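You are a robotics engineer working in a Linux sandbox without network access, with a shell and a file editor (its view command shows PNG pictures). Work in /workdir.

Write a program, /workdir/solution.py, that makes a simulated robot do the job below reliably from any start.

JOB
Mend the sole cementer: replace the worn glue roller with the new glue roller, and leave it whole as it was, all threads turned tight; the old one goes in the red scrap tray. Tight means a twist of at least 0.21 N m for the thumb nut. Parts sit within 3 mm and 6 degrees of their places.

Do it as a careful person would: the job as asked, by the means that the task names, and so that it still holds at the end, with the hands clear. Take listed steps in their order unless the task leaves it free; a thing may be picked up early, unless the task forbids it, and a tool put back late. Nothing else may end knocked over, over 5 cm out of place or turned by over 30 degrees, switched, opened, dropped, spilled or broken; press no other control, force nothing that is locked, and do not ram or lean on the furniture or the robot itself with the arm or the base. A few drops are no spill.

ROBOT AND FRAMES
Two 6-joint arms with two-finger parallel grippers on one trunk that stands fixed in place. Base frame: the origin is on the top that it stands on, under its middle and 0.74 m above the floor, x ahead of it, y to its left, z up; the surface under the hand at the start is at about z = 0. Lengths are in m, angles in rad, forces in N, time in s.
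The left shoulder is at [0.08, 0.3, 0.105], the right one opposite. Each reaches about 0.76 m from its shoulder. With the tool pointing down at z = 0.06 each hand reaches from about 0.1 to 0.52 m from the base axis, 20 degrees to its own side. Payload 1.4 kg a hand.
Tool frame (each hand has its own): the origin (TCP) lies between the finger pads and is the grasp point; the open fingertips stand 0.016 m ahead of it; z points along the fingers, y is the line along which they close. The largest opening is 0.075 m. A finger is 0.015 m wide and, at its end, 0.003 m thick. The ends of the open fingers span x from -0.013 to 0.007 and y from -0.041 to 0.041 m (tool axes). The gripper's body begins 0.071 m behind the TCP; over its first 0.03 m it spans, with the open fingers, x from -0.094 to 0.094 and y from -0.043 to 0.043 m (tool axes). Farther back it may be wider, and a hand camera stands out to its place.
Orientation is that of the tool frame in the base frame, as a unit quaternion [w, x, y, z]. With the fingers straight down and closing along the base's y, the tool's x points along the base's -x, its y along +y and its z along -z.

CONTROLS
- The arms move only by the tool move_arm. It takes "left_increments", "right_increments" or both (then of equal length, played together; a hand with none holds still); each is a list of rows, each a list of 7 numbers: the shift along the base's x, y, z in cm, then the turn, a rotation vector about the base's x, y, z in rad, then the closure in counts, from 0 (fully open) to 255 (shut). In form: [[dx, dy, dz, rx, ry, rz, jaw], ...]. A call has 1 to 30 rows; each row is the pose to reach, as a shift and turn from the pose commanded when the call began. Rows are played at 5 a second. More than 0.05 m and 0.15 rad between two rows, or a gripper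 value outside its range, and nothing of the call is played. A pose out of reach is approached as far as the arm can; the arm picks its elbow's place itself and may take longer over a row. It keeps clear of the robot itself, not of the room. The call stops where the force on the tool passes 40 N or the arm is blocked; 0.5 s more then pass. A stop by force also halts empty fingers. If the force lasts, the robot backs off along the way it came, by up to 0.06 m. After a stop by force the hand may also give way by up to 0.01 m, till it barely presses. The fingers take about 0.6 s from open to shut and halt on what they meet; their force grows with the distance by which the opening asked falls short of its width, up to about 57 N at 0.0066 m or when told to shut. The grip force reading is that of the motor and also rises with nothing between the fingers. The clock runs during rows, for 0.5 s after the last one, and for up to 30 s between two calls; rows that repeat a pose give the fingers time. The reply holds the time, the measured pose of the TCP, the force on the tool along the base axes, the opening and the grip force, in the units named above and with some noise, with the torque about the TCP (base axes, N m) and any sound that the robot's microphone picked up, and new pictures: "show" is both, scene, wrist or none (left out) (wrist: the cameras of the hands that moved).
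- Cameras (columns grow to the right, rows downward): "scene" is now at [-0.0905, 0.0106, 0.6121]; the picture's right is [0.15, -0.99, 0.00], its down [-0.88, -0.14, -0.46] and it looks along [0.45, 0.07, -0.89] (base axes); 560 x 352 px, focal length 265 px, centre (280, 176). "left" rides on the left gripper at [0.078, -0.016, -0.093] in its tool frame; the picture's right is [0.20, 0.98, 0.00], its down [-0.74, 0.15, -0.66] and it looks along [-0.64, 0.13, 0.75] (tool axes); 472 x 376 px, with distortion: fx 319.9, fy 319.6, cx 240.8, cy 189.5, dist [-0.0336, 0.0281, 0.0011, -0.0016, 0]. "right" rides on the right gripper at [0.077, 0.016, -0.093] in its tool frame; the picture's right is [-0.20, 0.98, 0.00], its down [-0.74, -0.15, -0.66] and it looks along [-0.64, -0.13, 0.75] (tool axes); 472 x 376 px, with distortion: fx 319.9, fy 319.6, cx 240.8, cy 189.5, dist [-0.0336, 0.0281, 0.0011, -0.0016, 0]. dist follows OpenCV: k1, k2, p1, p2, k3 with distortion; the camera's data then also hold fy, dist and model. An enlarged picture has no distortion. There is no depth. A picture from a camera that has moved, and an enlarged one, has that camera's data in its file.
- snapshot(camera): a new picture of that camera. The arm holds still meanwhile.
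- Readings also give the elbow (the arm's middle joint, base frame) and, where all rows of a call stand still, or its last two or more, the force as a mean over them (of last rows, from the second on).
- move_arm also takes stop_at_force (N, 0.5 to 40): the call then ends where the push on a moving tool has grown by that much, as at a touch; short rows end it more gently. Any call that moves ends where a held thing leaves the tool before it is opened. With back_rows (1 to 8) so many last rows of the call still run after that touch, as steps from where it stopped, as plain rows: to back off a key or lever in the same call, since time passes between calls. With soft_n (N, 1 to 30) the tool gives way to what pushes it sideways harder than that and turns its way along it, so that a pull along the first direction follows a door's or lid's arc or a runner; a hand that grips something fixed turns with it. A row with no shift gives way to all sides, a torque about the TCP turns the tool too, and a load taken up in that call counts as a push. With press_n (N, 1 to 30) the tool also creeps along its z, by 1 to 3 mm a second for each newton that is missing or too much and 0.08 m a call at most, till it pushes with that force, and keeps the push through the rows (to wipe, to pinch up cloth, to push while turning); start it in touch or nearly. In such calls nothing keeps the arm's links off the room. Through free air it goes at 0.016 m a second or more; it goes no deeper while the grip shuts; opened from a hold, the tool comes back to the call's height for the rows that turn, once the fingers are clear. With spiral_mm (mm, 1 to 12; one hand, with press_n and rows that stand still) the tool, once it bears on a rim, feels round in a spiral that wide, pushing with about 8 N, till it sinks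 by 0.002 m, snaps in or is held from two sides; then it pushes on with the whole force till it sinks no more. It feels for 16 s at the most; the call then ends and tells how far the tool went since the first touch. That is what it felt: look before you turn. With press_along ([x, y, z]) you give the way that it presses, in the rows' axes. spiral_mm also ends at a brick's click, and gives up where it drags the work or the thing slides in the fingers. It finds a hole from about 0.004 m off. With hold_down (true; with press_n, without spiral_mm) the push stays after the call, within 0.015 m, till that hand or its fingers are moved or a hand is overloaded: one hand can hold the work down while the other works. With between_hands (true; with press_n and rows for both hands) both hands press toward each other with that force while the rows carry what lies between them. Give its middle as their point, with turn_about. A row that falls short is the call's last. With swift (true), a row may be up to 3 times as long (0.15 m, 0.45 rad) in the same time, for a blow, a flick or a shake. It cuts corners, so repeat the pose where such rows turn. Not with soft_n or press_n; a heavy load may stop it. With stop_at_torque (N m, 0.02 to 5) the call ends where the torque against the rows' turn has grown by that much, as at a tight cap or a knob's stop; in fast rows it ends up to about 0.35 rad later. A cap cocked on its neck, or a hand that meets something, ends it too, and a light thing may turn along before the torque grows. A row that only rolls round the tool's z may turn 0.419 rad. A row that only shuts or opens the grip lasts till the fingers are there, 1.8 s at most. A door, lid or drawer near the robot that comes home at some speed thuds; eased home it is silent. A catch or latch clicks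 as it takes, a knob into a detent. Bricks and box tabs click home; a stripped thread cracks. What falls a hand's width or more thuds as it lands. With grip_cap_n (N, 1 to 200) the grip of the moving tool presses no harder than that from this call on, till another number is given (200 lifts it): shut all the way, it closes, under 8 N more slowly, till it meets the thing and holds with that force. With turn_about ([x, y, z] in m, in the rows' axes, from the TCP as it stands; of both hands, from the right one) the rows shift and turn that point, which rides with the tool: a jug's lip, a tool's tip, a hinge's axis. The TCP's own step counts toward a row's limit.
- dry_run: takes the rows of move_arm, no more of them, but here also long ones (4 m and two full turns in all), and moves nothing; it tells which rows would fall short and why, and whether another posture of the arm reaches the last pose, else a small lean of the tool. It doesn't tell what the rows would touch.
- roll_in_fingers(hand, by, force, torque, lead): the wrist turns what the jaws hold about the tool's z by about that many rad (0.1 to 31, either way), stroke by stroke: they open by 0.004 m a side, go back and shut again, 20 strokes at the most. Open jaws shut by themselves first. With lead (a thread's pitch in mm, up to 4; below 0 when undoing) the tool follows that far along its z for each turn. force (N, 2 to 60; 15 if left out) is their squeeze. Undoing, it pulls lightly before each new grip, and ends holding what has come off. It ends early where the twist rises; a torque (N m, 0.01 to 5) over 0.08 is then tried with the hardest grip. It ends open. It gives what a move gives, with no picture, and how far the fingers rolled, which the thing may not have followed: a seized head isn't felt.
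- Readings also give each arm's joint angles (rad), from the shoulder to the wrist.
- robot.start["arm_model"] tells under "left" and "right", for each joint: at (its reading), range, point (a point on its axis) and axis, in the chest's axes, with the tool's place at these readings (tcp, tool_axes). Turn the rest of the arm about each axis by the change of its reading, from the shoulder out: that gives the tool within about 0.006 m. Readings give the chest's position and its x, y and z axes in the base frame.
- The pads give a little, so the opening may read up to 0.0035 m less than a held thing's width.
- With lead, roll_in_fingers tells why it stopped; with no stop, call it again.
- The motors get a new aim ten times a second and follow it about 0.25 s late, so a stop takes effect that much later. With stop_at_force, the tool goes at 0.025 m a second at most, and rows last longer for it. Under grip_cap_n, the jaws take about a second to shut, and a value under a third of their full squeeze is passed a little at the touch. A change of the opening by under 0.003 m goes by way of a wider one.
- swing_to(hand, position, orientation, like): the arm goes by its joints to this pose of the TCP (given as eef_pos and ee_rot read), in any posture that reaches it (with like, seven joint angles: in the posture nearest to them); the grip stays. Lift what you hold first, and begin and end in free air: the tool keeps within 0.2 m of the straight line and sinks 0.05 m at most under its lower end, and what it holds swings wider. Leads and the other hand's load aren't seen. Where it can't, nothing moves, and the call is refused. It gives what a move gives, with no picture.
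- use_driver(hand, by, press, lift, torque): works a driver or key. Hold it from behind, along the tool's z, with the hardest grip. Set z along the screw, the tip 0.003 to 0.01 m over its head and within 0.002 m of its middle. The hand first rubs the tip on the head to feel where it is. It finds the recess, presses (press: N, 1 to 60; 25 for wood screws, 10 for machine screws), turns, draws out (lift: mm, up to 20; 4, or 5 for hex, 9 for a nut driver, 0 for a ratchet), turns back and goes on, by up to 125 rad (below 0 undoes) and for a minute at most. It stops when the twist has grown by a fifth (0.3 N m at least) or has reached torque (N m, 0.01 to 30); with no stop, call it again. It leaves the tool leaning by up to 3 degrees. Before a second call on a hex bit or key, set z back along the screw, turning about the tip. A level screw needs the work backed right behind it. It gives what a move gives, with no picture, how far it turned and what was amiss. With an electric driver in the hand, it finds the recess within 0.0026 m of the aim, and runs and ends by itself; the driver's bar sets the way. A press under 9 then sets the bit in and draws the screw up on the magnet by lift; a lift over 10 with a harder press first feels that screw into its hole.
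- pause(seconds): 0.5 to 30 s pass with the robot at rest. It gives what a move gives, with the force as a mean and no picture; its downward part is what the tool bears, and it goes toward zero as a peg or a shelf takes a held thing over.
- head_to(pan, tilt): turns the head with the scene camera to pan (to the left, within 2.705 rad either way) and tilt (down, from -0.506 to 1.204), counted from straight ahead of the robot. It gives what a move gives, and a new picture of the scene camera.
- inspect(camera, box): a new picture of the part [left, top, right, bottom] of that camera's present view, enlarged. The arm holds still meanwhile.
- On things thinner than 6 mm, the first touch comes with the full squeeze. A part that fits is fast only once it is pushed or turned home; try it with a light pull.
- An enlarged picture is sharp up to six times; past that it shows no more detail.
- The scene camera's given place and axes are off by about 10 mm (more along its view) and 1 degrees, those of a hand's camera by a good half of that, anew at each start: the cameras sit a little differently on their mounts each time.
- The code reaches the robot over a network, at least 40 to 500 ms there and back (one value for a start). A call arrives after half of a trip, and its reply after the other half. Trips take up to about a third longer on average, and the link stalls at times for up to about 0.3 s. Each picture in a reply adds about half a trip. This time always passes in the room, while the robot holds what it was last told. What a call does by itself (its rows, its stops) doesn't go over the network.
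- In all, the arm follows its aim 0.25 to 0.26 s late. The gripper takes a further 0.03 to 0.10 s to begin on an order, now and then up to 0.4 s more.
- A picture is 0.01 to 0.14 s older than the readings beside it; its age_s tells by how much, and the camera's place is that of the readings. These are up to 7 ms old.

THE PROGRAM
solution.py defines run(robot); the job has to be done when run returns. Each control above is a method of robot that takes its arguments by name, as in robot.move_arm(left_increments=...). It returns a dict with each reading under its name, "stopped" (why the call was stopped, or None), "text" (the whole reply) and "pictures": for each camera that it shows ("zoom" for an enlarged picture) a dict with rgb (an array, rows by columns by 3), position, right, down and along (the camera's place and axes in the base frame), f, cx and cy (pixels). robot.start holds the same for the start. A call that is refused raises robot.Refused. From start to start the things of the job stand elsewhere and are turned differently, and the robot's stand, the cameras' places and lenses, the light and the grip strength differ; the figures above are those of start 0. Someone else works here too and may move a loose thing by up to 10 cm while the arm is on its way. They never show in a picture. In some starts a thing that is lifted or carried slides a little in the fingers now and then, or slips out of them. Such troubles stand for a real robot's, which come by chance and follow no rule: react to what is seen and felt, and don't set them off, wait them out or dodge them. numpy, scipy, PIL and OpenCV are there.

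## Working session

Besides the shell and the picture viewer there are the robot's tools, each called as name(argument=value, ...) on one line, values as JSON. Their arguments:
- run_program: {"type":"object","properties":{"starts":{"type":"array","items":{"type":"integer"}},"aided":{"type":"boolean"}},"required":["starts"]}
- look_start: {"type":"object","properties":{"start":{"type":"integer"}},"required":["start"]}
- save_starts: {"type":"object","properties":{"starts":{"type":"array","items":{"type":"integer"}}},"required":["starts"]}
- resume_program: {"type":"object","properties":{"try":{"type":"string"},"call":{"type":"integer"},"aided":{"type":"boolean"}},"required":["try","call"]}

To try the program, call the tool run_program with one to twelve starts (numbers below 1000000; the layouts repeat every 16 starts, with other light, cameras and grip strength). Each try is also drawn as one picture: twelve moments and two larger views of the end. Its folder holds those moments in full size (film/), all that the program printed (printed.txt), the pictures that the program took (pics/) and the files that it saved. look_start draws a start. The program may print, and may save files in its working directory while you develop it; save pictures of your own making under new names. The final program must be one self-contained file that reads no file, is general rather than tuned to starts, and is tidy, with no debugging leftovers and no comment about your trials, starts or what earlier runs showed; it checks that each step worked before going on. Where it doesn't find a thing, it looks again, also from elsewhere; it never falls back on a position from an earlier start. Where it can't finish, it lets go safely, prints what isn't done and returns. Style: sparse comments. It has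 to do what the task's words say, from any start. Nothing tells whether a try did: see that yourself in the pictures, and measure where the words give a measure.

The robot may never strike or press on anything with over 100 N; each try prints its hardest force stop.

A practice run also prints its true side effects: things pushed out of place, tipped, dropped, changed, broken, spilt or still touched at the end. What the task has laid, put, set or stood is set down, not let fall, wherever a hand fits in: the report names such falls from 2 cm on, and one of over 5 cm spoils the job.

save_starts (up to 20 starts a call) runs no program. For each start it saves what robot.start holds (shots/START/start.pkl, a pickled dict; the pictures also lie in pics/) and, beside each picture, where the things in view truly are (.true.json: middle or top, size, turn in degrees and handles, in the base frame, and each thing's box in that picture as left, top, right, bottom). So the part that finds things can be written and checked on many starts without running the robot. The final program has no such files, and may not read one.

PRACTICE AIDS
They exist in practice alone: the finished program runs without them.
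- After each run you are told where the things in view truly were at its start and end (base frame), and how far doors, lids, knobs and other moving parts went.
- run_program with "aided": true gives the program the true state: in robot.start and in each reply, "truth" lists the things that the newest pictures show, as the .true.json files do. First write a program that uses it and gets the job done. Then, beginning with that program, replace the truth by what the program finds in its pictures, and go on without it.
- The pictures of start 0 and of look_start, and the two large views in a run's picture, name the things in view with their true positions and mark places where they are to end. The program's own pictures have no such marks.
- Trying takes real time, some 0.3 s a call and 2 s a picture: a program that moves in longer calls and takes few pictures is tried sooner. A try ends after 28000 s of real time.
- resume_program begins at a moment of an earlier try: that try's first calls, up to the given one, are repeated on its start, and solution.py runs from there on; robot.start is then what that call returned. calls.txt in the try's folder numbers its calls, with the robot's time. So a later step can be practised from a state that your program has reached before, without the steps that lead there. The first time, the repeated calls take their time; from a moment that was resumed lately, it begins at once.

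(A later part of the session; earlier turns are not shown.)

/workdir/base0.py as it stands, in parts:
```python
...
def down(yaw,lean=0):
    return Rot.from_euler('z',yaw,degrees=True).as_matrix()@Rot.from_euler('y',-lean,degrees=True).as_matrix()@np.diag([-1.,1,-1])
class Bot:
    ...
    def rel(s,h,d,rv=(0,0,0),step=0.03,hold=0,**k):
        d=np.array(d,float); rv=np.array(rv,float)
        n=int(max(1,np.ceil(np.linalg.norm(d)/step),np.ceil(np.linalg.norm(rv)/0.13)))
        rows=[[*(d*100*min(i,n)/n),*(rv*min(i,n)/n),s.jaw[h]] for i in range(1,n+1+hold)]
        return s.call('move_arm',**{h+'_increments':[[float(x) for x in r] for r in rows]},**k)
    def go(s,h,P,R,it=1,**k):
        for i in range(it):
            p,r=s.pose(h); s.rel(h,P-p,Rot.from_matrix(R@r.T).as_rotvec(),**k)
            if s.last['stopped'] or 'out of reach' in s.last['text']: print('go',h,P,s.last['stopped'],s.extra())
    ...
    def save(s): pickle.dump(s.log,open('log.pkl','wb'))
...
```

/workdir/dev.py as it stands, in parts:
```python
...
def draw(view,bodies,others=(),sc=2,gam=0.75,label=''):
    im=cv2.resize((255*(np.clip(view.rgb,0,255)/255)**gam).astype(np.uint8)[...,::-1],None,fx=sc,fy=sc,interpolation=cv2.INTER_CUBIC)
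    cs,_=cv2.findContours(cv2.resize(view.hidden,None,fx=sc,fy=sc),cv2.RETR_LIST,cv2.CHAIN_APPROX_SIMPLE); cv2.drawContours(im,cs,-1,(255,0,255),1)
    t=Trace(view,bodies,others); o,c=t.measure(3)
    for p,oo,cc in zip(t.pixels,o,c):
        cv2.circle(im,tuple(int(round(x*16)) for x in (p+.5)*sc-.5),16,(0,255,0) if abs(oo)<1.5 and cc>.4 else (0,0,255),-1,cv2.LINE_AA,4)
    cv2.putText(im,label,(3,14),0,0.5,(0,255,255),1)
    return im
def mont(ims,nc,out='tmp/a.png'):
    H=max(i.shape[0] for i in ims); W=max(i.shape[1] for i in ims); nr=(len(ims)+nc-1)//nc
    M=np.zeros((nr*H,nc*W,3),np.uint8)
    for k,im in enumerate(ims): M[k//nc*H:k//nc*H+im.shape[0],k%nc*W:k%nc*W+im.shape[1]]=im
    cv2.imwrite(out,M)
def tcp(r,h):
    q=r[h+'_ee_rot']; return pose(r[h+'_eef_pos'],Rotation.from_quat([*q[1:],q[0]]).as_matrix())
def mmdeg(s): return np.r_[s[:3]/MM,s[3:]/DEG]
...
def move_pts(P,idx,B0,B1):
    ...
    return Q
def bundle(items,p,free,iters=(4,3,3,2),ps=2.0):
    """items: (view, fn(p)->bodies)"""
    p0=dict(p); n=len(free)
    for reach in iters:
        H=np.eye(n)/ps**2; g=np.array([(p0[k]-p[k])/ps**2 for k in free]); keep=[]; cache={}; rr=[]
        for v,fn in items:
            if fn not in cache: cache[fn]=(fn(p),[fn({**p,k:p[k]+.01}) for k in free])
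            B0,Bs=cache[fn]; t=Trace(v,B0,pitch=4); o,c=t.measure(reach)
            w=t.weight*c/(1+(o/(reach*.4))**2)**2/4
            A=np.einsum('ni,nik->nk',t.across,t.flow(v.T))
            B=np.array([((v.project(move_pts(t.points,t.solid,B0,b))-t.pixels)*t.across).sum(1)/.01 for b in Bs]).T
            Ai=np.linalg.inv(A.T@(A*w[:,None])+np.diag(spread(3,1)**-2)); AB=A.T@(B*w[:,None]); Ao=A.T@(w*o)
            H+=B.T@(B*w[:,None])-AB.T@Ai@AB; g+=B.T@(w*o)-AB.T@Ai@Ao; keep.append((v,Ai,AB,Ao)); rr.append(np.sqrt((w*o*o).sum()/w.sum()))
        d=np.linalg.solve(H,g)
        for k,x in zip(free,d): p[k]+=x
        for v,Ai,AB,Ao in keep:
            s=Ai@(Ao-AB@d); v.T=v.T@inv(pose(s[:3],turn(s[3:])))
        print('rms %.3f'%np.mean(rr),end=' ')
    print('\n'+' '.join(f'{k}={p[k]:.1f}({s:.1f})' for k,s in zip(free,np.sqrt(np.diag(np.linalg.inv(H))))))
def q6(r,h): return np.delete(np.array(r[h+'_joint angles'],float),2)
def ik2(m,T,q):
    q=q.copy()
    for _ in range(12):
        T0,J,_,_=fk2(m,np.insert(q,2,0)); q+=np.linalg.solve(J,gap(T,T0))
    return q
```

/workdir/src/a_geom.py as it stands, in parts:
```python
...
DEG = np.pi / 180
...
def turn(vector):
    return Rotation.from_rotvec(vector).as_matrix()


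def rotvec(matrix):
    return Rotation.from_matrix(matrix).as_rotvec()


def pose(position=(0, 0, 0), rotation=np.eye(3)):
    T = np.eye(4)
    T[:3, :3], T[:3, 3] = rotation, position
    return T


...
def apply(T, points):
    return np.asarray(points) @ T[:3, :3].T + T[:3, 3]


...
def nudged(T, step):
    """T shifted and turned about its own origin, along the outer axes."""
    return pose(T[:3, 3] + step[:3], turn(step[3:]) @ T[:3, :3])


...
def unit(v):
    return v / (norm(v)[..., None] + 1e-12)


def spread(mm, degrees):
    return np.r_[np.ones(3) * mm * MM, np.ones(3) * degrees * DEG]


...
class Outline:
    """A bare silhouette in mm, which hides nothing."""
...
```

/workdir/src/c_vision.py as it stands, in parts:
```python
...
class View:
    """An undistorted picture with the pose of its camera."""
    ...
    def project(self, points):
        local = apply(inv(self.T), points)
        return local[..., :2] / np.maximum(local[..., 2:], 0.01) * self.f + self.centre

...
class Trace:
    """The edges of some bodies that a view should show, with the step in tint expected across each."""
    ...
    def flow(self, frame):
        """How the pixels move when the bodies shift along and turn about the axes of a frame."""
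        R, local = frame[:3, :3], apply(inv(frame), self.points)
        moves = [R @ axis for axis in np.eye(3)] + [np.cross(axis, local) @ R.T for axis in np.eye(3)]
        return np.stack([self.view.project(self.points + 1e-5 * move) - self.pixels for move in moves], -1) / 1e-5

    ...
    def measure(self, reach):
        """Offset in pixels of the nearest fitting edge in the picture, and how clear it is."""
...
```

View /workdir/tmp/a.png

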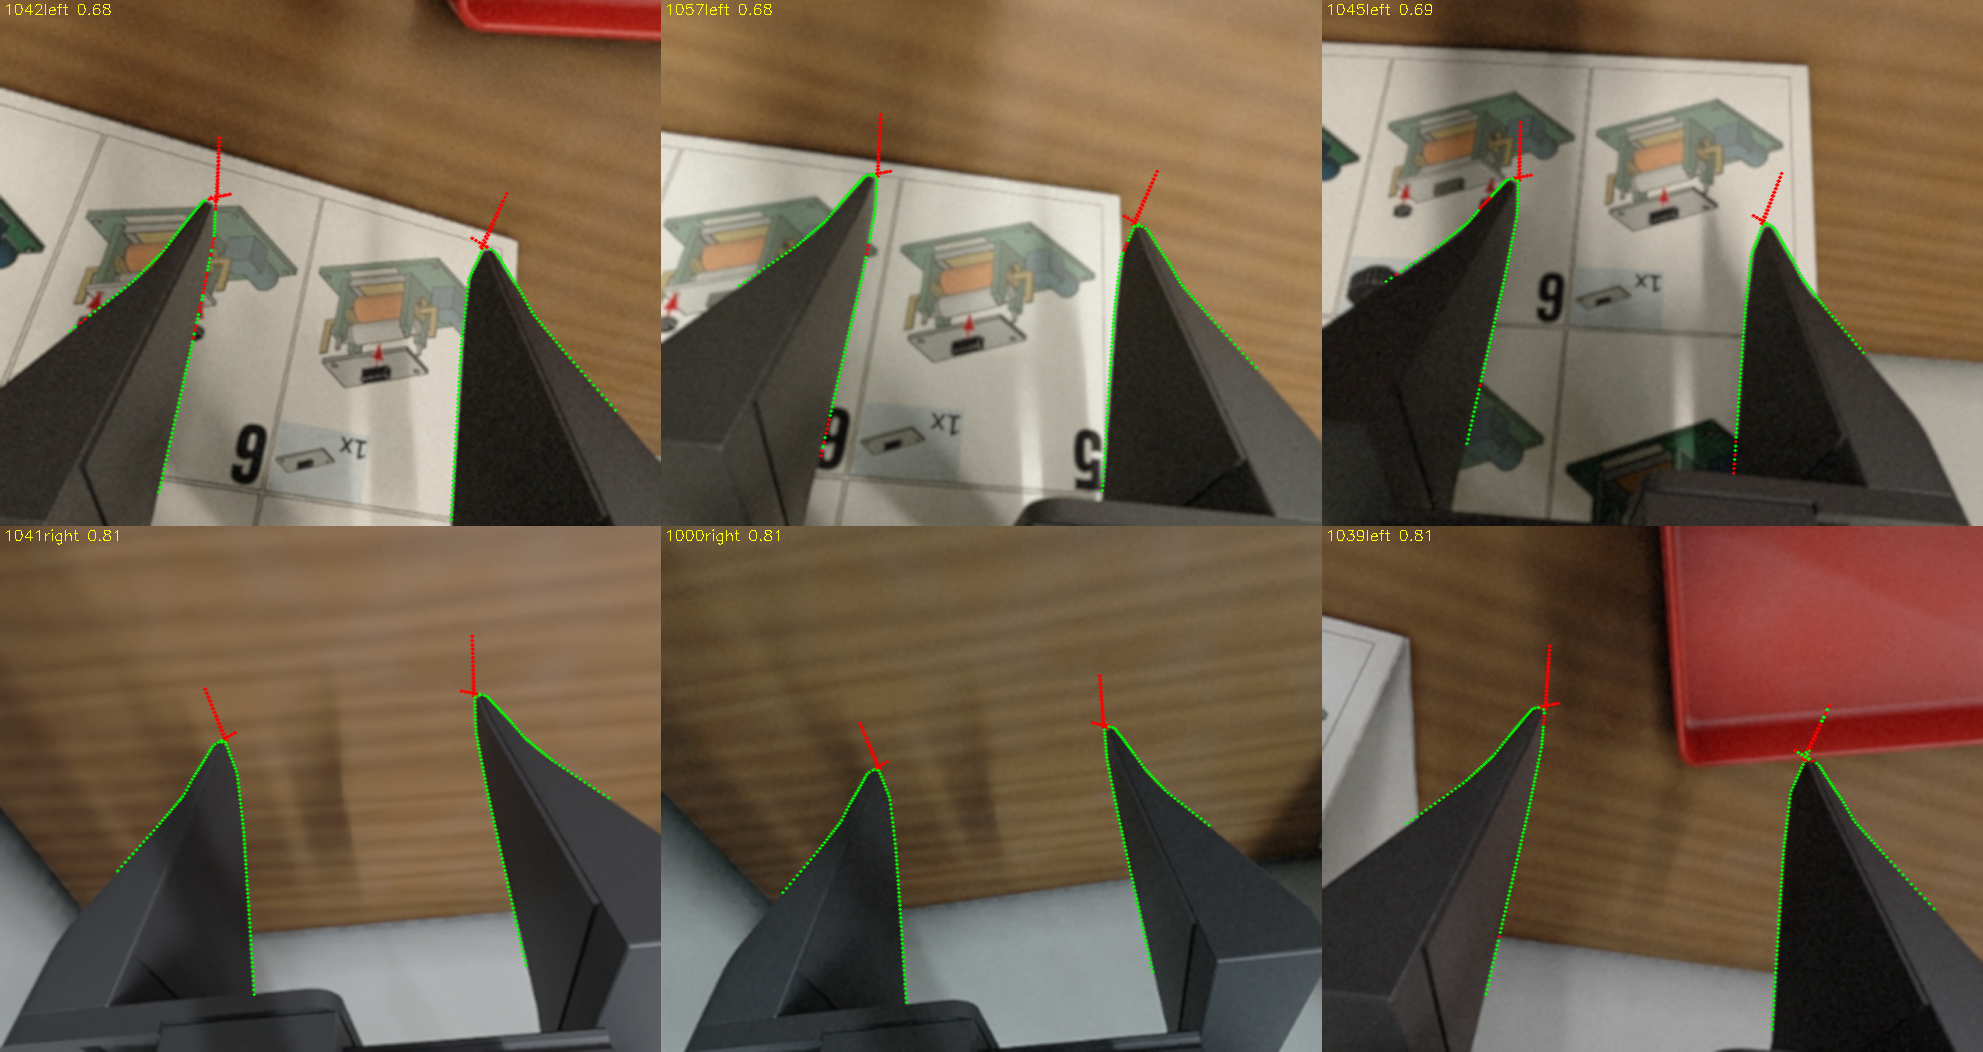

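```bash
cd /workdir; python3 - <<'E'
s=open('dev.py').read()
s=s.replace("ps=2.0):","ps=2.0,anchor=None):")
s=s.replace("np.diag(spread(3,1)**-2)); AB=A.T@(B*w[:,None]); Ao=A.T@(w*o)","np.diag((spread(3,1) if anchor is None else anchor)**-2)); AB=A.T@(B*w[:,None]); Ao=A.T@(w*o)\n            if anchor is not None: Ao=Ao+gap(inv(v.read)@v.T,np.eye(4))/anchor**2")
open('dev.py','w').write(s)
E
cat > t6.py <<'E'
from dev import *
ZF=[10,4,-4,-20,-42]; ZO=[8,0,-10,-18,-26,-40]
def fing(p):
    g=p.setdefault
    far=[(g(f'f{i}',x),g('toe',0)*(16-z)/50,z) for i,(z,x) in enumerate(zip(ZF,[-9,-13,-19,-29,-42]))]
    out=[(g(f'ox{i}',x),g(f'oy{i}',y),z) for i,(z,x,y) in enumerate(zip(ZO,[5,5,6,6,7,8],[2.5,3.5,4.5,5.5,8,13]))]
    return far[::-1]+[(g('tx',2),0,16),(g('tx2',2.5),2,16)]+out
def bodies(p,w=75):
    return [([Outline('black',[(x,s*(y+w/2+p.setdefault('dw',0)),z) for x,y,z in fing(p)]) for s in (1,-1)],np.eye(4))]
if __name__=='__main__':
    p={}; bodies(p); V=[]
    for f in sorted(glob.glob('shots/*/start.pkl')):
        st=pickle.load(open(f,'rb'))
        for h in ('left','right'):
            v=View(st['pictures'][h]); v.T=v.read=inv(tcp(st,h))@v.read; v.h=h; v.name=f.split('/')[1]+h; V.append(v)
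    for h in ('left','right'): print(np.round(np.mean([v.read for v in V if v.h==h],0)[:3],5).tolist(), np.std([v.read[:3,3] for v in V if v.h==h],0)*1e3)
    sg=spread(4,.6)
    for rnd in range(2):
        for v in V[:40 if rnd==0 else None]:
            v.T=v.read; F=Fit([v],bodies(p),v.T,sg); v.T=inv(F.motion)@v.T; v.m=F.match
        G=[v for v in V if getattr(v,'m',0)>(.2,.6)[rnd]]; print(len(G),np.percentile([v.m for v in G],[0,10,50,100]))
        bundle([(v,bodies) for v in G],p,[k for k in p],iters=(8,6,4,3) if rnd==0 else (3,3,3,2),ps=1,anchor=sg)
        for h in ('left','right'):
            d=np.array([mmdeg(gap(inv(v.read)@v.T,np.eye(4))) for v in G if v.h==h]); print(h,d.mean(0),d.std(0))
            d=np.array([mmdeg(gap(v.read@inv(v.T),np.eye(4))) for v in G if v.h==h]); print(' tcp',d.mean(0),d.std(0))
    pickle.dump(p,open('tmp/pf.pkl','wb')); print(np.round(fing(p),1).tolist())
    ims=[]
    for s in (0,6,11,13):
        L=pickle.load(open(f'runs/005_start{s}/log.pkl','rb'))
        for i in (0,20,21):
            r=L[i][2]; v=View(r['pictures']['left']); v.T=v.read=inv(tcp(L[0][2],'left'))@View(L[0][2]['pictures']['left']).read; B=bodies(p,r['left_width']*1e3)
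            F=Fit([v],B,v.T,sg); v.T=inv(F.motion)@v.T; print(s,r['left_width'],round(F.match,2),mmdeg(gap(v.read@inv(v.T),np.eye(4))))
            if s==13 and i!=20: ims.append(draw(v,B,sc=1.4))
        if s==13: T=v.T; v=View(L[22][2]['pictures']['left']); v.T=T; ims.append(draw(v,bodies(p,L[22][2]['left_width']*1e3),sc=1.4))
    mont(ims,3)
E
time python3 t6.py
```

```text
[[0.20258, -0.73859, -0.64299, 0.07743], [0.97926, 0.15269, 0.13313, -0.01597], [-0.00015, -0.65663, 0.75421, -0.09283]] [0.43 0.42 0.2 ]
[[-0.20277, -0.73869, -0.64283, 0.07738], [0.97923, -0.15296, -0.13311, 0.01611], [0.0, -0.65646, 0.75436, -0.09322]] [0.57 0.41 0.43]
40 [0.67 0.7  0.76 0.82]
rms 0.773 rms 0.411 rms 0.305 rms 0.264 
f0=-7.9(0.4) toe=0.5(0.1) f1=-13.4(0.3) f2=-20.1(0.3) f3=-31.1(0.4) f4=-46.1(0.5) ox0=6.4(0.3) oy0=2.3(0.2) ox1=5.7(0.3) oy1=4.2(0.2) ox2=6.2(0.3) oy2=5.6(0.2) ox3=7.2(0.3) oy3=6.5(0.2) ox4=7.9(0.3) oy4=9.2(0.3) ox5=8.7(0.4) oy5=14.2(0.3) tx=6.7(0.7) tx2=3.1(0.3) dw=-1.4(0.2)
left [ 0.56  1.8   0.67 -0.02 -0.3  -0.44] [2.84 2.27 7.26 0.34 0.29 0.32]
 tcp [ 1.81 -0.28  0.67 -0.5   0.13  0.14] [5.8  3.26 5.17 0.33 0.34 0.26]
right [-0.41  1.89  0.27 -0.06  0.26  0.68] [3.05 1.94 7.27 0.33 0.34 0.31]
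 tcp [ 1.69  0.17  1.09  0.62  0.19 -0.34] [5.61 3.67 4.94 0.4  0.34 0.21]
152 [0.74 0.78 0.83 0.88]
rms 0.271 rms 0.258 rms 0.255 rms 0.211 
f0=-5.7(0.3) toe=1.4(0.1) f1=-12.0(0.3) f2=-19.4(0.3) f3=-31.7(0.3) f4=-48.5(0.4) ox0=7.6(0.2) oy0=2.6(0.1) ox1=6.5(0.2) oy1=4.8(0.1) ox2=6.8(0.2) oy2=6.3(0.1) ox3=7.6(0.3) oy3=7.4(0.1) ox4=7.8(0.3) oy4=10.7(0.2) ox5=8.2(0.3) oy5=16.0(0.2) tx=13.0(0.7) tx2=4.0(0.3) dw=-1.5(0.1)
left [ 0.63  1.73  0.07 -0.05 -0.21 -0.29] [2.98 2.76 6.07 0.3  0.25 0.3 ]
 tcp [ 1.37 -0.46  1.14 -0.33  0.12  0.09] [4.83 3.36 4.69 0.32 0.3  0.23]
right [-1.12  1.39  0.44  0.02  0.07  0.32] [2.92 3.17 6.95 0.29 0.28 0.29]
 tcp [ 1.1   1.2   0.55  0.26  0.04 -0.19] [5.24 3.41 5.59 0.34 0.29 0.22]
[[-48.5, 1.6, -42.0], [-31.7, 1.0, -20.0], [-19.4, 0.6, -4.0], [-12.0, 0.3, 4.0], [-5.7, 0.2, 10.0], [13.0, 0.0, 16.0], [4.0, 2.0, 16.0], [7.6, 2.6, 8.0], [6.5, 4.8, 0.0], [6.8, 6.3, -10.0], [7.6, 7.4, -18.0], [7.8, 10.7, -26.0], [8.2, 16.0, -40.0]]
0 0.075 0.77 [-2.5  -2.88  3.3   0.24  0.28 -0.23]
0 0.075 0.75 [-2.49 -2.9   3.17  0.28  0.26 -0.22]
0 0.037 0.69 [ 0.55 -3.54 -1.14  0.03 -0.45 -0.4 ]
6 0.075 0.76 [ 1.12 -4.    8.49 -0.22  0.22  0.05]
6 0.075 0.73 [ 1.07 -3.95  8.39 -0.25  0.19  0.09]
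6 0.037 0.69 [ 3.93 -4.71  4.16 -0.49 -0.31 -0.36]
11 0.075 0.74 [-6.82 -4.54  8.67 -0.14 -0.32  0.1 ]
11 0.075 0.78 [-6.86 -4.5   8.74 -0.19 -0.33  0.11]
11 0.0369 0.73 [-3.28 -5.18  3.94 -0.27 -0.71 -0.23]
13 0.075 0.78 [ 3.41  1.18 -4.71 -0.52 -0.17 -0.02]
13 0.075 0.69 [ 3.41  1.19 -4.79 -0.52 -0.2  -0.01]
13 0.0371 0.68 [ 6.09  0.43 -8.52 -0.63 -0.56 -0.26]
real	0m40.966s
user	0m59.587s
sys	0m2.469s
```

View /workdir/tmp/a.png

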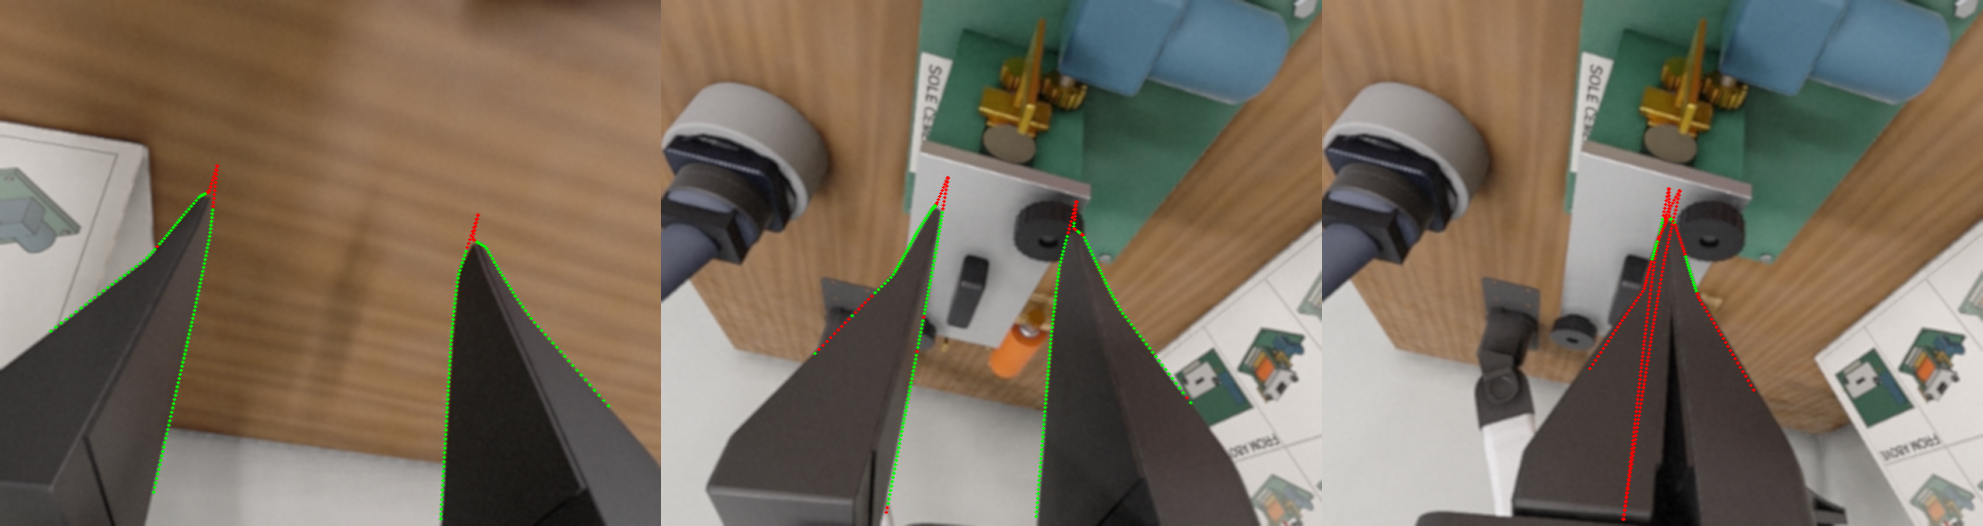

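```bash
cd /workdir; cat > exp.py <<'E'
def fk2(m,q):
    T=pose([0,0,.105]); ax=[];pt=[]
    for a,p,q0,qq in zip(m['axis'],m['point'],m['at'],q):
        a=np.array(a,float);p=np.array(p)
        if not a.any(): continue
        a=unit(a); ax.append(T[:3,:3]@a); pt.append(apply(T,p)); R=turn(a*(qq-q0)); T=T@pose(p-R@p,R)
    T=T@pose(m['tcp'],turn(rotvec(np.array(m['tool_axes']).T))); ax=np.array(ax);pt=np.array(pt)
    return T,np.c_[np.cross(ax,T[:3,3]-pt),ax].T,ax,pt
def run(robot):
    b=Bot(robot)
    A=np.array
    try:
        b.go('left',A([0.33,0.25,0.14]),down(-30,0))
        b.go('left',A([0.36,0.15,0.14]),down(-80,0))
        for h in ('left','right'):
            for j in (0,85,155,205):
                b.jaw[h]=j; b.rel(h,[0,0,0],hold=3,show='wrist')
        h='left'
        b.go('left',A([0.3,0.15,0.13]),down(-80,0))
        J=fk2(robot.start['arm_model'][h],b.last[h+'_joint angles'])[1]
        for sg in [1]*10+[0]*3+[-1]*12+[0]*3+[6,0,0,-6,0,0,10,0,-10,0]:
            d=J@(A([.12,.2,-.2,.2,.2,.2])*DEG*sg); b.rel(h,d[:3],d[3:])
    finally: b.save()
E
cat src/a_geom.py base0.py exp.py > solution.py
```

```text
(no output)
```

run_program(starts=[1,2,3,4], aided=true)

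```text
start 1: the program ran to its end; ended at 66 s after 49 calls; force stops 0; side effects: none; picture: runs/009_start1/film.png
truly, at the start (base frame, m): new glue roller middle [0.269, -0.206, 0.03], turned -90.0 degrees; bridge plate middle [0.175, 0.07, 0.132], turned -90.0 degrees; gap block middle [0.175, -0.014, 0.094], turned -90.0 degrees; gap block middle [0.175, 0.154, 0.094], turned 90.0 degrees; thumb nut middle [0.151, 0.004, 0.134], turned -90.0 degrees; thumb nut middle [0.199, 0.136, 0.134], turned -90.0 degrees; worn glue roller middle [0.175, 0.074, 0.052], turned -90.0 degrees; leaflet middle [0.534, 0.156, 0.133], turned -88.0 degrees; scrap tray middle [0.226, 0.383, 0.018], turned -117.0 degrees
truly, at the end (base frame, m): new glue roller middle [0.269, -0.206, 0.03], turned -90.0 degrees; bridge plate middle [0.175, 0.07, 0.132], turned -90.0 degrees; gap block middle [0.175, -0.014, 0.094], turned -90.0 degrees; gap block middle [0.175, 0.154, 0.094], turned 90.0 degrees; thumb nut middle [0.151, 0.004, 0.134], turned -90.0 degrees; thumb nut middle [0.199, 0.136, 0.134], turned -90.0 degrees; worn glue roller middle [0.175, 0.074, 0.052], turned -90.0 degrees; leaflet middle [0.534, 0.156, 0.133], turned -88.0 degrees; scrap tray middle [0.226, 0.383, 0.018], turned -117.0 degrees; heel block middle [-0.05, 0.29, 0.032], turned 179.0 degrees

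start 2: the program ran to its end; ended at 54 s after 49 calls; force stops 0; side effects: none; picture: runs/009_start2/film.png
truly, at the start (base frame, m): new glue roller middle [0.269, -0.206, 0.03], turned -90.0 degrees; bridge plate middle [0.175, 0.07, 0.132], turned -90.0 degrees; gap block middle [0.175, -0.014, 0.094], turned -90.0 degrees; gap block middle [0.175, 0.154, 0.094], turned 90.0 degrees; thumb nut middle [0.151, 0.004, 0.134], turned -90.0 degrees; thumb nut middle [0.199, 0.136, 0.134], turned -90.0 degrees; worn glue roller middle [0.175, 0.074, 0.052], turned -90.0 degrees; red scrap tray top [0.272, 0.414, 0.004], turned -79.0 degrees; leaflet middle [0.521, 0.185, 0.133], turned -95.0 degrees; scrap tray middle [0.272, 0.414, 0.018], turned -79.0 degrees
truly, at the end (base frame, m): new glue roller middle [0.269, -0.206, 0.03], turned -90.0 degrees; bridge plate middle [0.175, 0.07, 0.132], turned -90.0 degrees; gap block middle [0.175, -0.014, 0.094], turned -90.0 degrees; gap block middle [0.175, 0.154, 0.094], turned 90.0 degrees; thumb nut middle [0.151, 0.004, 0.134], turned -90.0 degrees; thumb nut middle [0.199, 0.136, 0.134], turned -90.0 degrees; worn glue roller middle [0.175, 0.074, 0.052], turned -90.0 degrees; red scrap tray top [0.272, 0.414, 0.004], turned -79.0 degrees; leaflet middle [0.521, 0.185, 0.133], turned -95.0 degrees; scrap tray middle [0.272, 0.414, 0.018], turned -79.0 degrees; heel block middle [-0.05, 0.29, 0.032], turned 179.0 degrees

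start 3: the program ran to its end; ended at 52 s after 49 calls; force stops 0; side effects: none; picture: runs/009_start3/film.png
truly, at the start (base frame, m): new glue roller middle [0.269, -0.206, 0.03], turned -90.0 degrees; bridge plate middle [0.175, 0.07, 0.132], turned -90.0 degrees; gap block middle [0.175, -0.014, 0.094], turned -90.0 degrees; gap block middle [0.175, 0.154, 0.094], turned 90.0 degrees; thumb nut middle [0.151, 0.004, 0.134], turned -90.0 degrees; thumb nut middle [0.199, 0.136, 0.134], turned -90.0 degrees; worn glue roller middle [0.175, 0.074, 0.052], turned -90.0 degrees; red scrap tray top [0.286, 0.376, 0.004], turned -89.0 degrees; scrap tray middle [0.286, 0.376, 0.018], turned -89.0 degrees; leaflet middle [0.52, 0.029, 0.133], turned -97.0 degrees
truly, at the end (base frame, m): new glue roller middle [0.269, -0.206, 0.03], turned -90.0 degrees; bridge plate middle [0.175, 0.07, 0.132], turned -90.0 degrees; gap block middle [0.175, -0.014, 0.094], turned -90.0 degrees; gap block middle [0.175, 0.154, 0.094], turned 90.0 degrees; thumb nut middle [0.151, 0.004, 0.134], turned -90.0 degrees; thumb nut middle [0.199, 0.136, 0.134], turned -90.0 degrees; worn glue roller middle [0.175, 0.074, 0.052], turned -90.0 degrees; red scrap tray top [0.286, 0.376, 0.004], turned -89.0 degrees; leaflet middle [0.52, 0.029, 0.133], turned -97.0 degrees; scrap tray middle [0.286, 0.376, 0.018], turned -89.0 degrees; heel block middle [-0.05, 0.29, 0.032], turned 179.0 degrees

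start 4: the program ran to its end; ended at 57 s after 49 calls; force stops 0; side effects: none; picture: runs/009_start4/film.png
truly, at the start (base frame, m): new glue roller middle [0.269, -0.206, 0.03], turned -90.0 degrees; bridge plate middle [0.175, 0.07, 0.132], turned -90.0 degrees; gap block middle [0.175, -0.014, 0.094], turned -90.0 degrees; gap block middle [0.175, 0.154, 0.094], turned 90.0 degrees; thumb nut middle [0.151, 0.004, 0.134], turned -90.0 degrees; thumb nut middle [0.199, 0.136, 0.134], turned -90.0 degrees; worn glue roller middle [0.175, 0.074, 0.052], turned -90.0 degrees; red scrap tray top [0.379, 0.39, 0.004], turned -106.0 degrees; scrap tray middle [0.379, 0.39, 0.018], turned -106.0 degrees; leaflet middle [0.511, -0.029, 0.133], turned -81.0 degrees
truly, at the end (base frame, m): new glue roller middle [0.269, -0.206, 0.03], turned -90.0 degrees; bridge plate middle [0.175, 0.07, 0.132], turned -90.0 degrees; gap block middle [0.175, -0.014, 0.094], turned -90.0 degrees; gap block middle [0.175, 0.154, 0.094], turned 90.0 degrees; thumb nut middle [0.151, 0.004, 0.134], turned -90.0 degrees; thumb nut middle [0.199, 0.136, 0.134], turned -90.0 degrees; worn glue roller middle [0.175, 0.074, 0.052], turned -90.0 degrees; red scrap tray top [0.379, 0.39, 0.004], turned -106.0 degrees; leaflet middle [0.511, -0.029, 0.133], turned -81.0 degrees; scrap tray middle [0.379, 0.39, 0.018], turned -106.0 degrees; heel block middle [-0.05, 0.29, 0.032], turned 179.0 degrees
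```

```bash
cd /workdir; python3 - <<'E'
s=open('dev.py').read()
a=s.index("        for v,fn in items:"); b=s.index("            Ai=np.linalg.inv")
s=s[:a]+'''        for item in items:
            group=item if isinstance(item,list) else [item]; parts=[]
            for v,fn in group[::-1]:
                v.T=group[0][0].T
                if fn not in cache: cache[fn]=(fn(p),[fn({**p,k:p[k]+.01}) for k in free])
                B0,Bs=cache[fn]; t=Trace(v,B0,getattr(v,'others',()),pitch=4); o,c=t.measure(reach)
                w=t.weight*c/(1+(o/(reach*.4))**2)**2/4
                A=np.einsum('ni,nik->nk',t.across,t.flow(v.T))
                B=np.array([((v.project(move_pts(t.points,t.solid,B0,b))-t.pixels)*t.across).sum(1)/.01 for b in Bs]).T
                parts.append((o,w,A,B))
            o,w,A,B=[np.concatenate(x) for x in zip(*parts)]
'''+s[b:]
open('dev.py','w').write(s)
E
cat > t6.py <<'E'
from dev import *
import functools
ZF=[10,4,-4,-20,-42]; ZO=[8,0,-10,-18,-26,-40]
def fing(p):
    g=p.setdefault
    far=[(g(f'f{i}',x),g('toe',0)*(16-z)/50,z) for i,(z,x) in enumerate(zip(ZF,[-9,-13,-19,-29,-42]))]
    out=[(g(f'ox{i}',x),g(f'oy{i}',y),z) for i,(z,x,y) in enumerate(zip(ZO,[5,5,6,6,7,8],[2.5,3.5,4.5,5.5,8,13]))]
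    return far[::-1]+[(g('tx',2),0,g('tz',16)),(g('tx',2),1.7,g('tz',16))]+out
def bodies(p,w=75):
    return [([Outline('black',[(x,s*(y+w/2+p.setdefault('dw',0)),z) for x,y,z in fing(p)]) for s in (1,-1)],np.eye(4))]
@functools.cache
def bw(w): return lambda p: bodies(p,w)
def mount(h):
    s=1 if h=='left' else -1
    return pose([.0774,-.016*s,-.093],turn(rotvec(np.array([[.2027*s,-.7386,-.6429],[.9792,.1528*s,.1331*s],[0,-.6565,.7543]]))))
if __name__=='__main__':
    p={}; bodies(p); V=[]; MW=[]
    for f in sorted(glob.glob('runs/009*/log.pkl')):
        L=pickle.load(open(f,'rb'))
        for h,ii in (('left',(3,4,5)),('right',(7,8,9))):
            MW.append([(View(L[i][2]['pictures'][h]),bw(L[i][2][h+'_width']*1e3)) for i in ii]); v=MW[-1][0][0]; v.h=h; v.read=mount(h)
        print([L[i][2]['left_width'] for i in range(3,7)])
    for f in sorted(glob.glob('shots/*/start.pkl')):
        st=pickle.load(open(f,'rb'))
        for h in ('left','right'):
            v=View(st['pictures'][h]); v.read=mount(h); v.h=h; V.append([(v,bw(75))])
    sg=spread(np.array([3,3,6.5]),.4)
    for rnd in range(2):
        G=MW+V[:20 if rnd==0 else None]
        for g in G:
            v=g[0][0]; v.T=v.read; F=Fit([v],bodies(p),v.T,sg); v.T=inv(F.motion)@v.T; v.m=F.match
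        print(len(G),np.percentile([g[0][0].m for g in G],[0,10,50,100]))
        bundle(G,p,[k for k in p if rnd or k not in('tx','tz')],iters=(8,6,4,3) if rnd==0 else (3,3,3,2,2),ps=1,anchor=sg)
        for h in ('left','right'):
            vs=[g[0][0] for g in G if g[0][0].h==h]
            d=np.array([mmdeg(gap(inv(v.read)@v.T,np.eye(4))) for v in vs]); print(h,d.mean(0),d.std(0))
            d=np.array([mmdeg(gap(v.read@inv(v.T),np.eye(4))) for v in vs]); print(' tcp',d.mean(0),d.std(0))
    pickle.dump(p,open('tmp/pf.pkl','wb')); print(np.round(fing(p),1).tolist())
    for g in MW[:4]:
        for v,fn in g:
            v.T=v.read=g[0][0].read; F=Fit([v],fn(p),v.T,sg); v.T=inv(F.motion)@v.T; print(round(F.match,2),mmdeg(gap(v.read@inv(v.T),np.eye(4))))
    mont([draw(v,fn(p),sc=3)[350:750,300:1100] for v,fn in (MW[0][0],MW[1][2])],2)
E
time python3 t6.py
cat > t3.py <<'E'
from dev import *
for s in (1,3):
    L=pickle.load(open(f'runs/009_start{s}/log.pkl','rb')); h='left'
    m=L[0][2]['arm_model'][h]; C=tcp(L[0][2],h); qp=q6(L[0][2],h)
    for i,(n,k,r) in enumerate(L):
        if h+'_increments' in k:
            row=np.array(k[h+'_increments'][-1]); C=nudged(C,np.r_[row[:3]/100,row[3:6]])
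            q=ik2(m,tcp(r,h),q6(r,h)); qc=ik2(m,C,q); J=fk2(m,np.insert(q,2,0))[1]
            if i>=11 and (s==1 or i>34): print(i,'dq',(q-qp)/DEG,'lag',(qc-q)/DEG,'F',np.r_[r[h+'_contact_force'],r[h+'_ft_torque']])
            qp=q
E
python3 t3.py
```

```text
[0.075, 0.05, 0.0291, 0.015]
[0.075, 0.0499, 0.029, 0.015]
[0.075, 0.05, 0.029, 0.015]
[0.075, 0.0499, 0.029, 0.015]
28 [0.67 0.69 0.74 0.81]
rms 0.896 rms 0.495 rms 0.359 rms 0.302 
f0=-5.9(0.5) toe=1.4(0.1) f1=-12.8(0.3) f2=-20.4(0.3) f3=-32.5(0.3) f4=-48.9(0.4) ox0=6.9(0.1) oy0=2.5(0.1) ox1=5.6(0.2) oy1=4.8(0.1) ox2=5.8(0.2) oy2=6.4(0.1) ox3=6.3(0.2) oy3=7.8(0.1) ox4=6.5(0.2) oy4=10.9(0.2) ox5=6.9(0.2) oy5=16.5(0.2) dw=-0.0(0.1)
left [-0.13  2.66 -6.77 -0.14 -0.11 -0.13] [2.71 2.39 6.33 0.18 0.21 0.38]
 tcp [-2.07  0.82  7.04 -0.14  0.17  0.02] [4.44 3.16 5.02 0.34 0.18 0.27]
right [-1.05  3.08 -2.92 -0.13  0.22  0.38] [2.23 2.01 8.43 0.25 0.39 0.34]
 tcp [ 0.51  0.65  4.4   0.38  0.22 -0.14] [6.29 2.87 5.87 0.37 0.27 0.35]
160 [0.73 0.8  0.85 0.91]
rms 0.298 rms 0.262 rms 0.235 rms 0.203 rms 0.205 
f0=-3.8(0.3) toe=2.3(0.1) f1=-10.7(0.2) f2=-19.1(0.2) f3=-32.6(0.2) f4=-51.1(0.3) ox0=8.2(0.2) oy0=2.7(0.1) ox1=6.7(0.2) oy1=5.4(0.1) ox2=6.7(0.2) oy2=7.0(0.1) ox3=7.1(0.2) oy3=8.5(0.1) ox4=6.9(0.2) oy4=12.1(0.1) ox5=6.9(0.2) oy5=17.9(0.2) tx=7.3(0.2) tz=9.7(0.1) dw=-0.7(0.0)
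left [ 0.4   2.1  -4.74 -0.09 -0.07 -0.  ] [3.08 2.93 6.21 0.21 0.18 0.29]
 tcp [-1.39  0.03  5.07 -0.04  0.1  -0.04] [4.94 3.42 4.79 0.28 0.2  0.2 ]
right [-1.01  1.95 -4.16 -0.04  0.    0.03] [2.99 3.22 7.15 0.2  0.24 0.29]
 tcp [-1.36  0.74  4.47  0.01  0.04 -0.02] [5.39 3.44 5.66 0.3  0.2  0.23]
[[-51.1, 2.7, -42.0], [-32.6, 1.7, -20.0], [-19.1, 0.9, -4.0], [-10.7, 0.6, 4.0], [-3.8, 0.3, 10.0], [7.3, 0.0, 9.7], [7.3, 1.7, 9.7], [8.2, 2.7, 8.0], [6.7, 5.4, 0.0], [6.7, 7.0, -10.0], [7.1, 8.5, -18.0], [6.9, 12.1, -26.0], [6.9, 17.9, -40.0]]
0.81 [ 4.    0.21  3.29  0.5  -0.07 -0.41]
0.86 [ 4.05  0.06  3.13  0.44 -0.05 -0.51]
0.89 [ 4.19 -0.04  2.88  0.42  0.02 -0.6 ]
0.94 [ 5.66 -1.91  0.38  0.47 -0.03  0.18]
0.94 [ 5.78 -1.67  0.11  0.56  0.01  0.35]
0.93 [ 5.85 -1.53 -0.01  0.61  0.04  0.48]
0.87 [-3.19  2.28  7.43 -0.31  0.07  0.06]
0.88 [-2.96  2.17  7.   -0.33  0.04  0.02]
0.89 [-2.73  2.17  6.82 -0.41  0.07  0.  ]
0.93 [ 6.43  3.23 -0.83 -0.12 -0.21  0.24]
0.92 [ 6.66  3.37 -1.17 -0.04 -0.17  0.32]
0.92 [ 6.79  3.47 -1.32 -0.01 -0.12  0.41]
11 dq [ 5.35 -9.38 14.89 -4.25 -0.02  4.94] lag [ 0.39 -0.67  0.71 -0.47 -0.01  0.67] F [ 4.2  -2.1   1.4   0.01  0.06 -0.07]
12 dq [ 0.22 -0.06  0.23  0.05  0.12  0.63] lag [ 0.29 -0.41  0.27 -0.33  0.07  0.24] F [ 3.8  -1.2   0.6   0.07  0.01 -0.01]
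13 dq [ 0.19 -0.02  0.02  0.    0.11  0.19] lag [ 0.22 -0.18  0.05 -0.13  0.16  0.25] F [ 0.7   0.5  -1.4  -0.01  0.03 -0.04]
14 dq [ 0.22  0.04 -0.03 -0.01  0.11  0.22] lag [ 0.12 -0.02 -0.12  0.09  0.25  0.23] F [ 0.9   1.1  -0.5   0.03  0.02 -0.03]
15 dq [ 0.05  0.12 -0.07  0.29  0.35  0.06] lag [ 0.19  0.07 -0.25  0.    0.09  0.37] F [-1.6   2.7  -1.1  -0.04  0.02 -0.02]
16 dq [ 0.   -0.04  0.01 -0.08 -0.    0.  ] lag [ 0.3   0.32 -0.46  0.29  0.29  0.57] F [ 0.2   1.1  -0.8  -0.01  0.01 -0.02]
17 dq [ 0.19  0.1  -0.14  0.15  0.11  0.51] lag [ 0.23  0.42 -0.53  0.35  0.37  0.25] F [-1.3   2.7  -1.7  -0.03  0.01 -0.03]
18 dq [ 0.07 -0.09  0.08 -0.11  0.11  0.07] lag [ 0.27  0.72 -0.81  0.66  0.45  0.38] F [-1.8   1.6  -1.1  -0.03  0.02  0.  ]
19 dq [ 0.22  0.44 -0.43  0.45  0.35  0.15] lag [ 0.17  0.49 -0.59  0.42  0.3   0.42] F [-2.1   1.3  -2.3  -0.07 -0.02 -0.01]
20 dq [ 0.06  0.03  0.   -0.03  0.11  0.06] lag [ 0.22  0.67 -0.8   0.66  0.37  0.56] F [-2.    2.4  -1.6  -0.06 -0.03 -0.05]
21 dq [ 0.14  0.27 -0.29  0.37  0.45  0.63] lag [ 0.19  0.61 -0.71  0.5   0.11  0.12] F [-1.2   2.2  -1.3  -0.03  0.   -0.04]
22 dq [ 0.01 -0.2   0.22 -0.14 -0.   -0.07] lag [ 0.18  0.81 -0.93  0.63  0.11  0.2 ] F [-2.2   2.4  -1.1  -0.03  0.03 -0.06]
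23 dq [ 0.    0.03 -0.04  0.01 -0.    0.  ] lag [ 0.18  0.78 -0.89  0.63  0.11  0.2 ] F [-2.1   2.   -1.9  -0.03  0.01 -0.05]
24 dq [ 0.01  0.01 -0.04  0.03 -0.    0.01] lag [ 0.16  0.76 -0.85  0.6   0.11  0.18] F [-1.8   1.9  -0.8  -0.02 -0.05  0.  ]
25 dq [-0.07  0.05 -0.07  0.02 -0.11 -0.07] lag [ 0.12  0.5  -0.57  0.37  0.04  0.05] F [-0.3   1.   -0.5   0.01 -0.02 -0.03]
26 dq [0. 0. 0. 0. 0. 0.] lag [ 0.    0.3  -0.37  0.16 -0.15 -0.15] F [-0.7   1.3  -1.3   0.    0.01  0.02]
27 dq [0. 0. 0. 0. 0. 0.] lag [-0.11  0.09 -0.16 -0.05 -0.34 -0.34] F [-0.5   1.5  -1.3  -0.03  0.    0.01]
28 dq [-0.01 -0.01 -0.04 -0.17  0.   -0.24] lag [-0.22 -0.1   0.08 -0.08 -0.54 -0.3 ] F [ 1.6  -1.    0.4   0.01  0.06  0.05]
29 dq [-0.14  0.02 -0.02  0.   -0.34 -0.14] lag [-0.2  -0.32  0.3  -0.29 -0.39 -0.35] F [ 2.9  -2.1   1.6  -0.01  0.05  0.04]
30 dq [-0.06 -0.01  0.03 -0.03  0.   -0.06] lag [-0.25 -0.52  0.47 -0.47 -0.59 -0.49] F [ 2.4  -1.2   1.7   0.05  0.    0.03]
31 dq [-0.16 -0.19  0.34 -0.38 -0.57 -0.58] lag [-0.21 -0.54  0.33 -0.29 -0.22 -0.11] F [ 1.9  -2.7   1.3   0.04 -0.02  0.03]
32 dq [-0.    0.07 -0.07  0.11  0.   -0.  ] lag [-0.33 -0.82  0.61 -0.6  -0.42 -0.31] F [ 1.2  -2.1   1.8   0.02  0.02  0.02]
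33 dq [-0.16 -0.15  0.14 -0.21 -0.23 -0.16] lag [-0.29 -0.86  0.67 -0.59 -0.39 -0.35] F [ 1.6  -1.3   1.6   0.01  0.02  0.03]
34 dq [-0.03 -0.13  0.09 -0.2  -0.01 -0.04] lag [-0.38 -0.94  0.77 -0.6  -0.58 -0.51] F [ 2.1  -3.    2.2   0.05  0.03  0.06]
35 dq [-0.01 -0.39  0.45 -0.18 -0.12 -0.26] lag [-0.49 -0.75  0.52 -0.62 -0.66 -0.45] F [ 2.1  -3.5   0.9   0.06  0.    0.02]
36 dq [-0.09 -0.05  0.07 -0.25 -0.01 -0.  ] lag [-0.52 -0.9   0.65 -0.57 -0.86 -0.65] F [ 2.1  -1.8   2.3   0.05  0.    0.03]
37 dq [0. 0. 0. 0. 0. 0.] lag [-0.52 -0.9   0.65 -0.57 -0.86 -0.65] F [ 1.8  -2.    0.7   0.06  0.02  0.03]
38 dq [-0.07 -0.01 -0.    0.01 -0.11 -0.07] lag [-0.45 -0.89  0.65 -0.59 -0.74 -0.57] F [ 1.6  -2.2   0.8   0.03 -0.02  0.  ]
39 dq [0. 0. 0. 0. 0. 0.] lag [-0.45 -0.89  0.65 -0.59 -0.74 -0.57] F [ 2.3  -2.2   2.3   0.06  0.02  0.03]
40 dq [ 0.38  0.1  -0.04  0.27  0.46  0.3 ] lag [-0.11  0.22 -0.51  0.36 -0.01  0.33] F [-2.7   2.6  -3.   -0.01 -0.06 -0.07]
41 dq [-0.02  0.03 -0.04  0.01  0.   -0.02] lag [-0.09  0.18 -0.47  0.35 -0.02  0.35] F [-0.8   2.7  -0.9  -0.02  0.01 -0.02]
42 dq [-0.01 -0.09  0.09 -0.11 -0.   -0.01] lag [-0.07  0.27 -0.56  0.46 -0.01  0.36] F [-1.2   1.1  -1.7  -0.03  0.03 -0.03]
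43 dq [-0.44 -0.08  0.13 -0.6  -0.93 -0.52] lag [-0.35 -0.87  0.52 -0.15 -0.28 -0.31] F [ 1.8  -2.4   1.7   0.06  0.01  0.05]
44 dq [-0.03 -0.03  0.03 -0.    0.   -0.03] lag [-0.32 -0.84  0.48 -0.14 -0.28 -0.28] F [ 0.7  -2.1   1.2   0.01  0.01  0.03]
45 dq [-0.   -0.03  0.04 -0.01  0.   -0.  ] lag [-0.32 -0.81  0.45 -0.14 -0.28 -0.28] F [ 2.4  -2.4   0.8   0.06  0.01  0.03]
46 dq [ 0.71  0.81 -1.04  1.57  1.62  1.63] lag [ 0.15  0.42 -0.53  0.32  0.07  0.08] F [-2.2   2.9  -1.2  -0.05  0.   -0.04]
47 dq [ 0.02 -0.06  0.05 -0.11 -0.    0.01] lag [ 0.14  0.48 -0.59  0.43  0.07  0.07] F [-3.7   2.6  -1.1  -0.04 -0.03 -0.03]
48 dq [-0.52 -0.53  0.92 -1.28 -1.49 -1.69] lag [-0.52 -1.03  0.51 -0.32 -0.4  -0.23] F [ 4.   -3.6   1.7   0.06  0.04 -0.01]
49 dq [-0.01 -0.23  0.16 -0.05 -0.   -0.01] lag [-0.51 -0.8   0.35 -0.27 -0.4  -0.22] F [ 2.3  -1.3   2.2   0.05  0.    0.01]
35 dq [-0.41 -0.31 -0.03 -0.11 -0.46 -0.67] lag [-0.12 -0.95  0.7  -0.6  -0.39 -0.19] F [ 2.2  -2.8   0.6   0.06  0.03  0.03]
36 dq [ 0.01 -0.02  0.02 -0.   -0.    0.01] lag [-0.25 -1.13  0.88 -0.8  -0.59 -0.4 ] F [ 1.8  -0.5   0.5   0.07  0.01  0.07]
37 dq [0. 0. 0. 0. 0. 0.] lag [-0.25 -1.13  0.88 -0.8  -0.59 -0.4 ] F [ 0.8  -2.5   0.6   0.07  0.    0.03]
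38 dq [ 0.  0. -0.  0.  0. -0.] lag [-0.25 -1.13  0.88 -0.8  -0.59 -0.4 ] F [ 1.   -1.7   0.5   0.08 -0.03  0.02]
39 dq [-0. -0.  0. -0.  0.  0.] lag [-0.25 -1.13  0.88 -0.8  -0.59 -0.4 ] F [ 0.8  -1.3   0.9   0.04 -0.01  0.03]
40 dq [0.28 0.01 0.05 0.16 0.46 0.69] lag [ 0.18  0.07 -0.39  0.27  0.15  0.1 ] F [-0.6   0.   -0.5  -0.07  0.01  0.01]
41 dq [-0.06  0.03 -0.05  0.02 -0.11 -0.06] lag [ 0.24  0.04 -0.33  0.25  0.26  0.16] F [-0.1   0.6  -0.6  -0.06  0.   -0.02]
42 dq [ 0.01  0.01 -0.04  0.03 -0.    0.01] lag [ 0.23  0.02 -0.29  0.22  0.26  0.14] F [ 0.    1.2  -0.7  -0.02  0.02 -0.02]
43 dq [-0.33 -0.25  0.18 -0.48 -0.7  -0.75] lag [-0.15 -0.94  0.74 -0.52 -0.23 -0.3 ] F [ 2.   -2.8   1.6   0.06 -0.01  0.05]
44 dq [-0.02 -0.06  0.11 -0.05  0.11  0.07] lag [-0.13 -0.88  0.63 -0.47 -0.35 -0.36] F [ 2.9  -2.5   0.5   0.05  0.01 -0.01]
45 dq [ 0.01  0.01 -0.02  0.   -0.    0.01] lag [-0.15 -0.89  0.65 -0.47 -0.35 -0.38] F [ 1.9  -3.    0.7   0.02  0.02  0.07]
46 dq [ 0.62  0.51 -0.68  1.18  1.28  1.28] lag [ 0.41  0.64 -0.71  0.41  0.35  0.32] F [-2.1   2.8  -2.   -0.04  0.01  0.  ]
47 dq [ 0.03  0.03 -0.03  0.    0.   -0.13] lag [ 0.37  0.62 -0.68  0.4   0.35  0.44] F [-2.1   1.6  -1.9  -0.01  0.03 -0.01]
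48 dq [-0.35 -0.34  0.74 -1.41 -1.05 -1.26] lag [-0.45 -1.08  0.62 -0.24 -0.57 -0.27] F [ 2.5  -2.8   0.9   0.03  0.01  0.04]
49 dq [-0.01  0.09 -0.09  0.11  0.    0.08] lag [-0.44 -1.16  0.7  -0.36 -0.58 -0.35] F [ 1.6  -1.7   1.7   0.04 -0.02  0.09]
real	0m40.151s
user	0m58.392s
sys	0m2.562s
```

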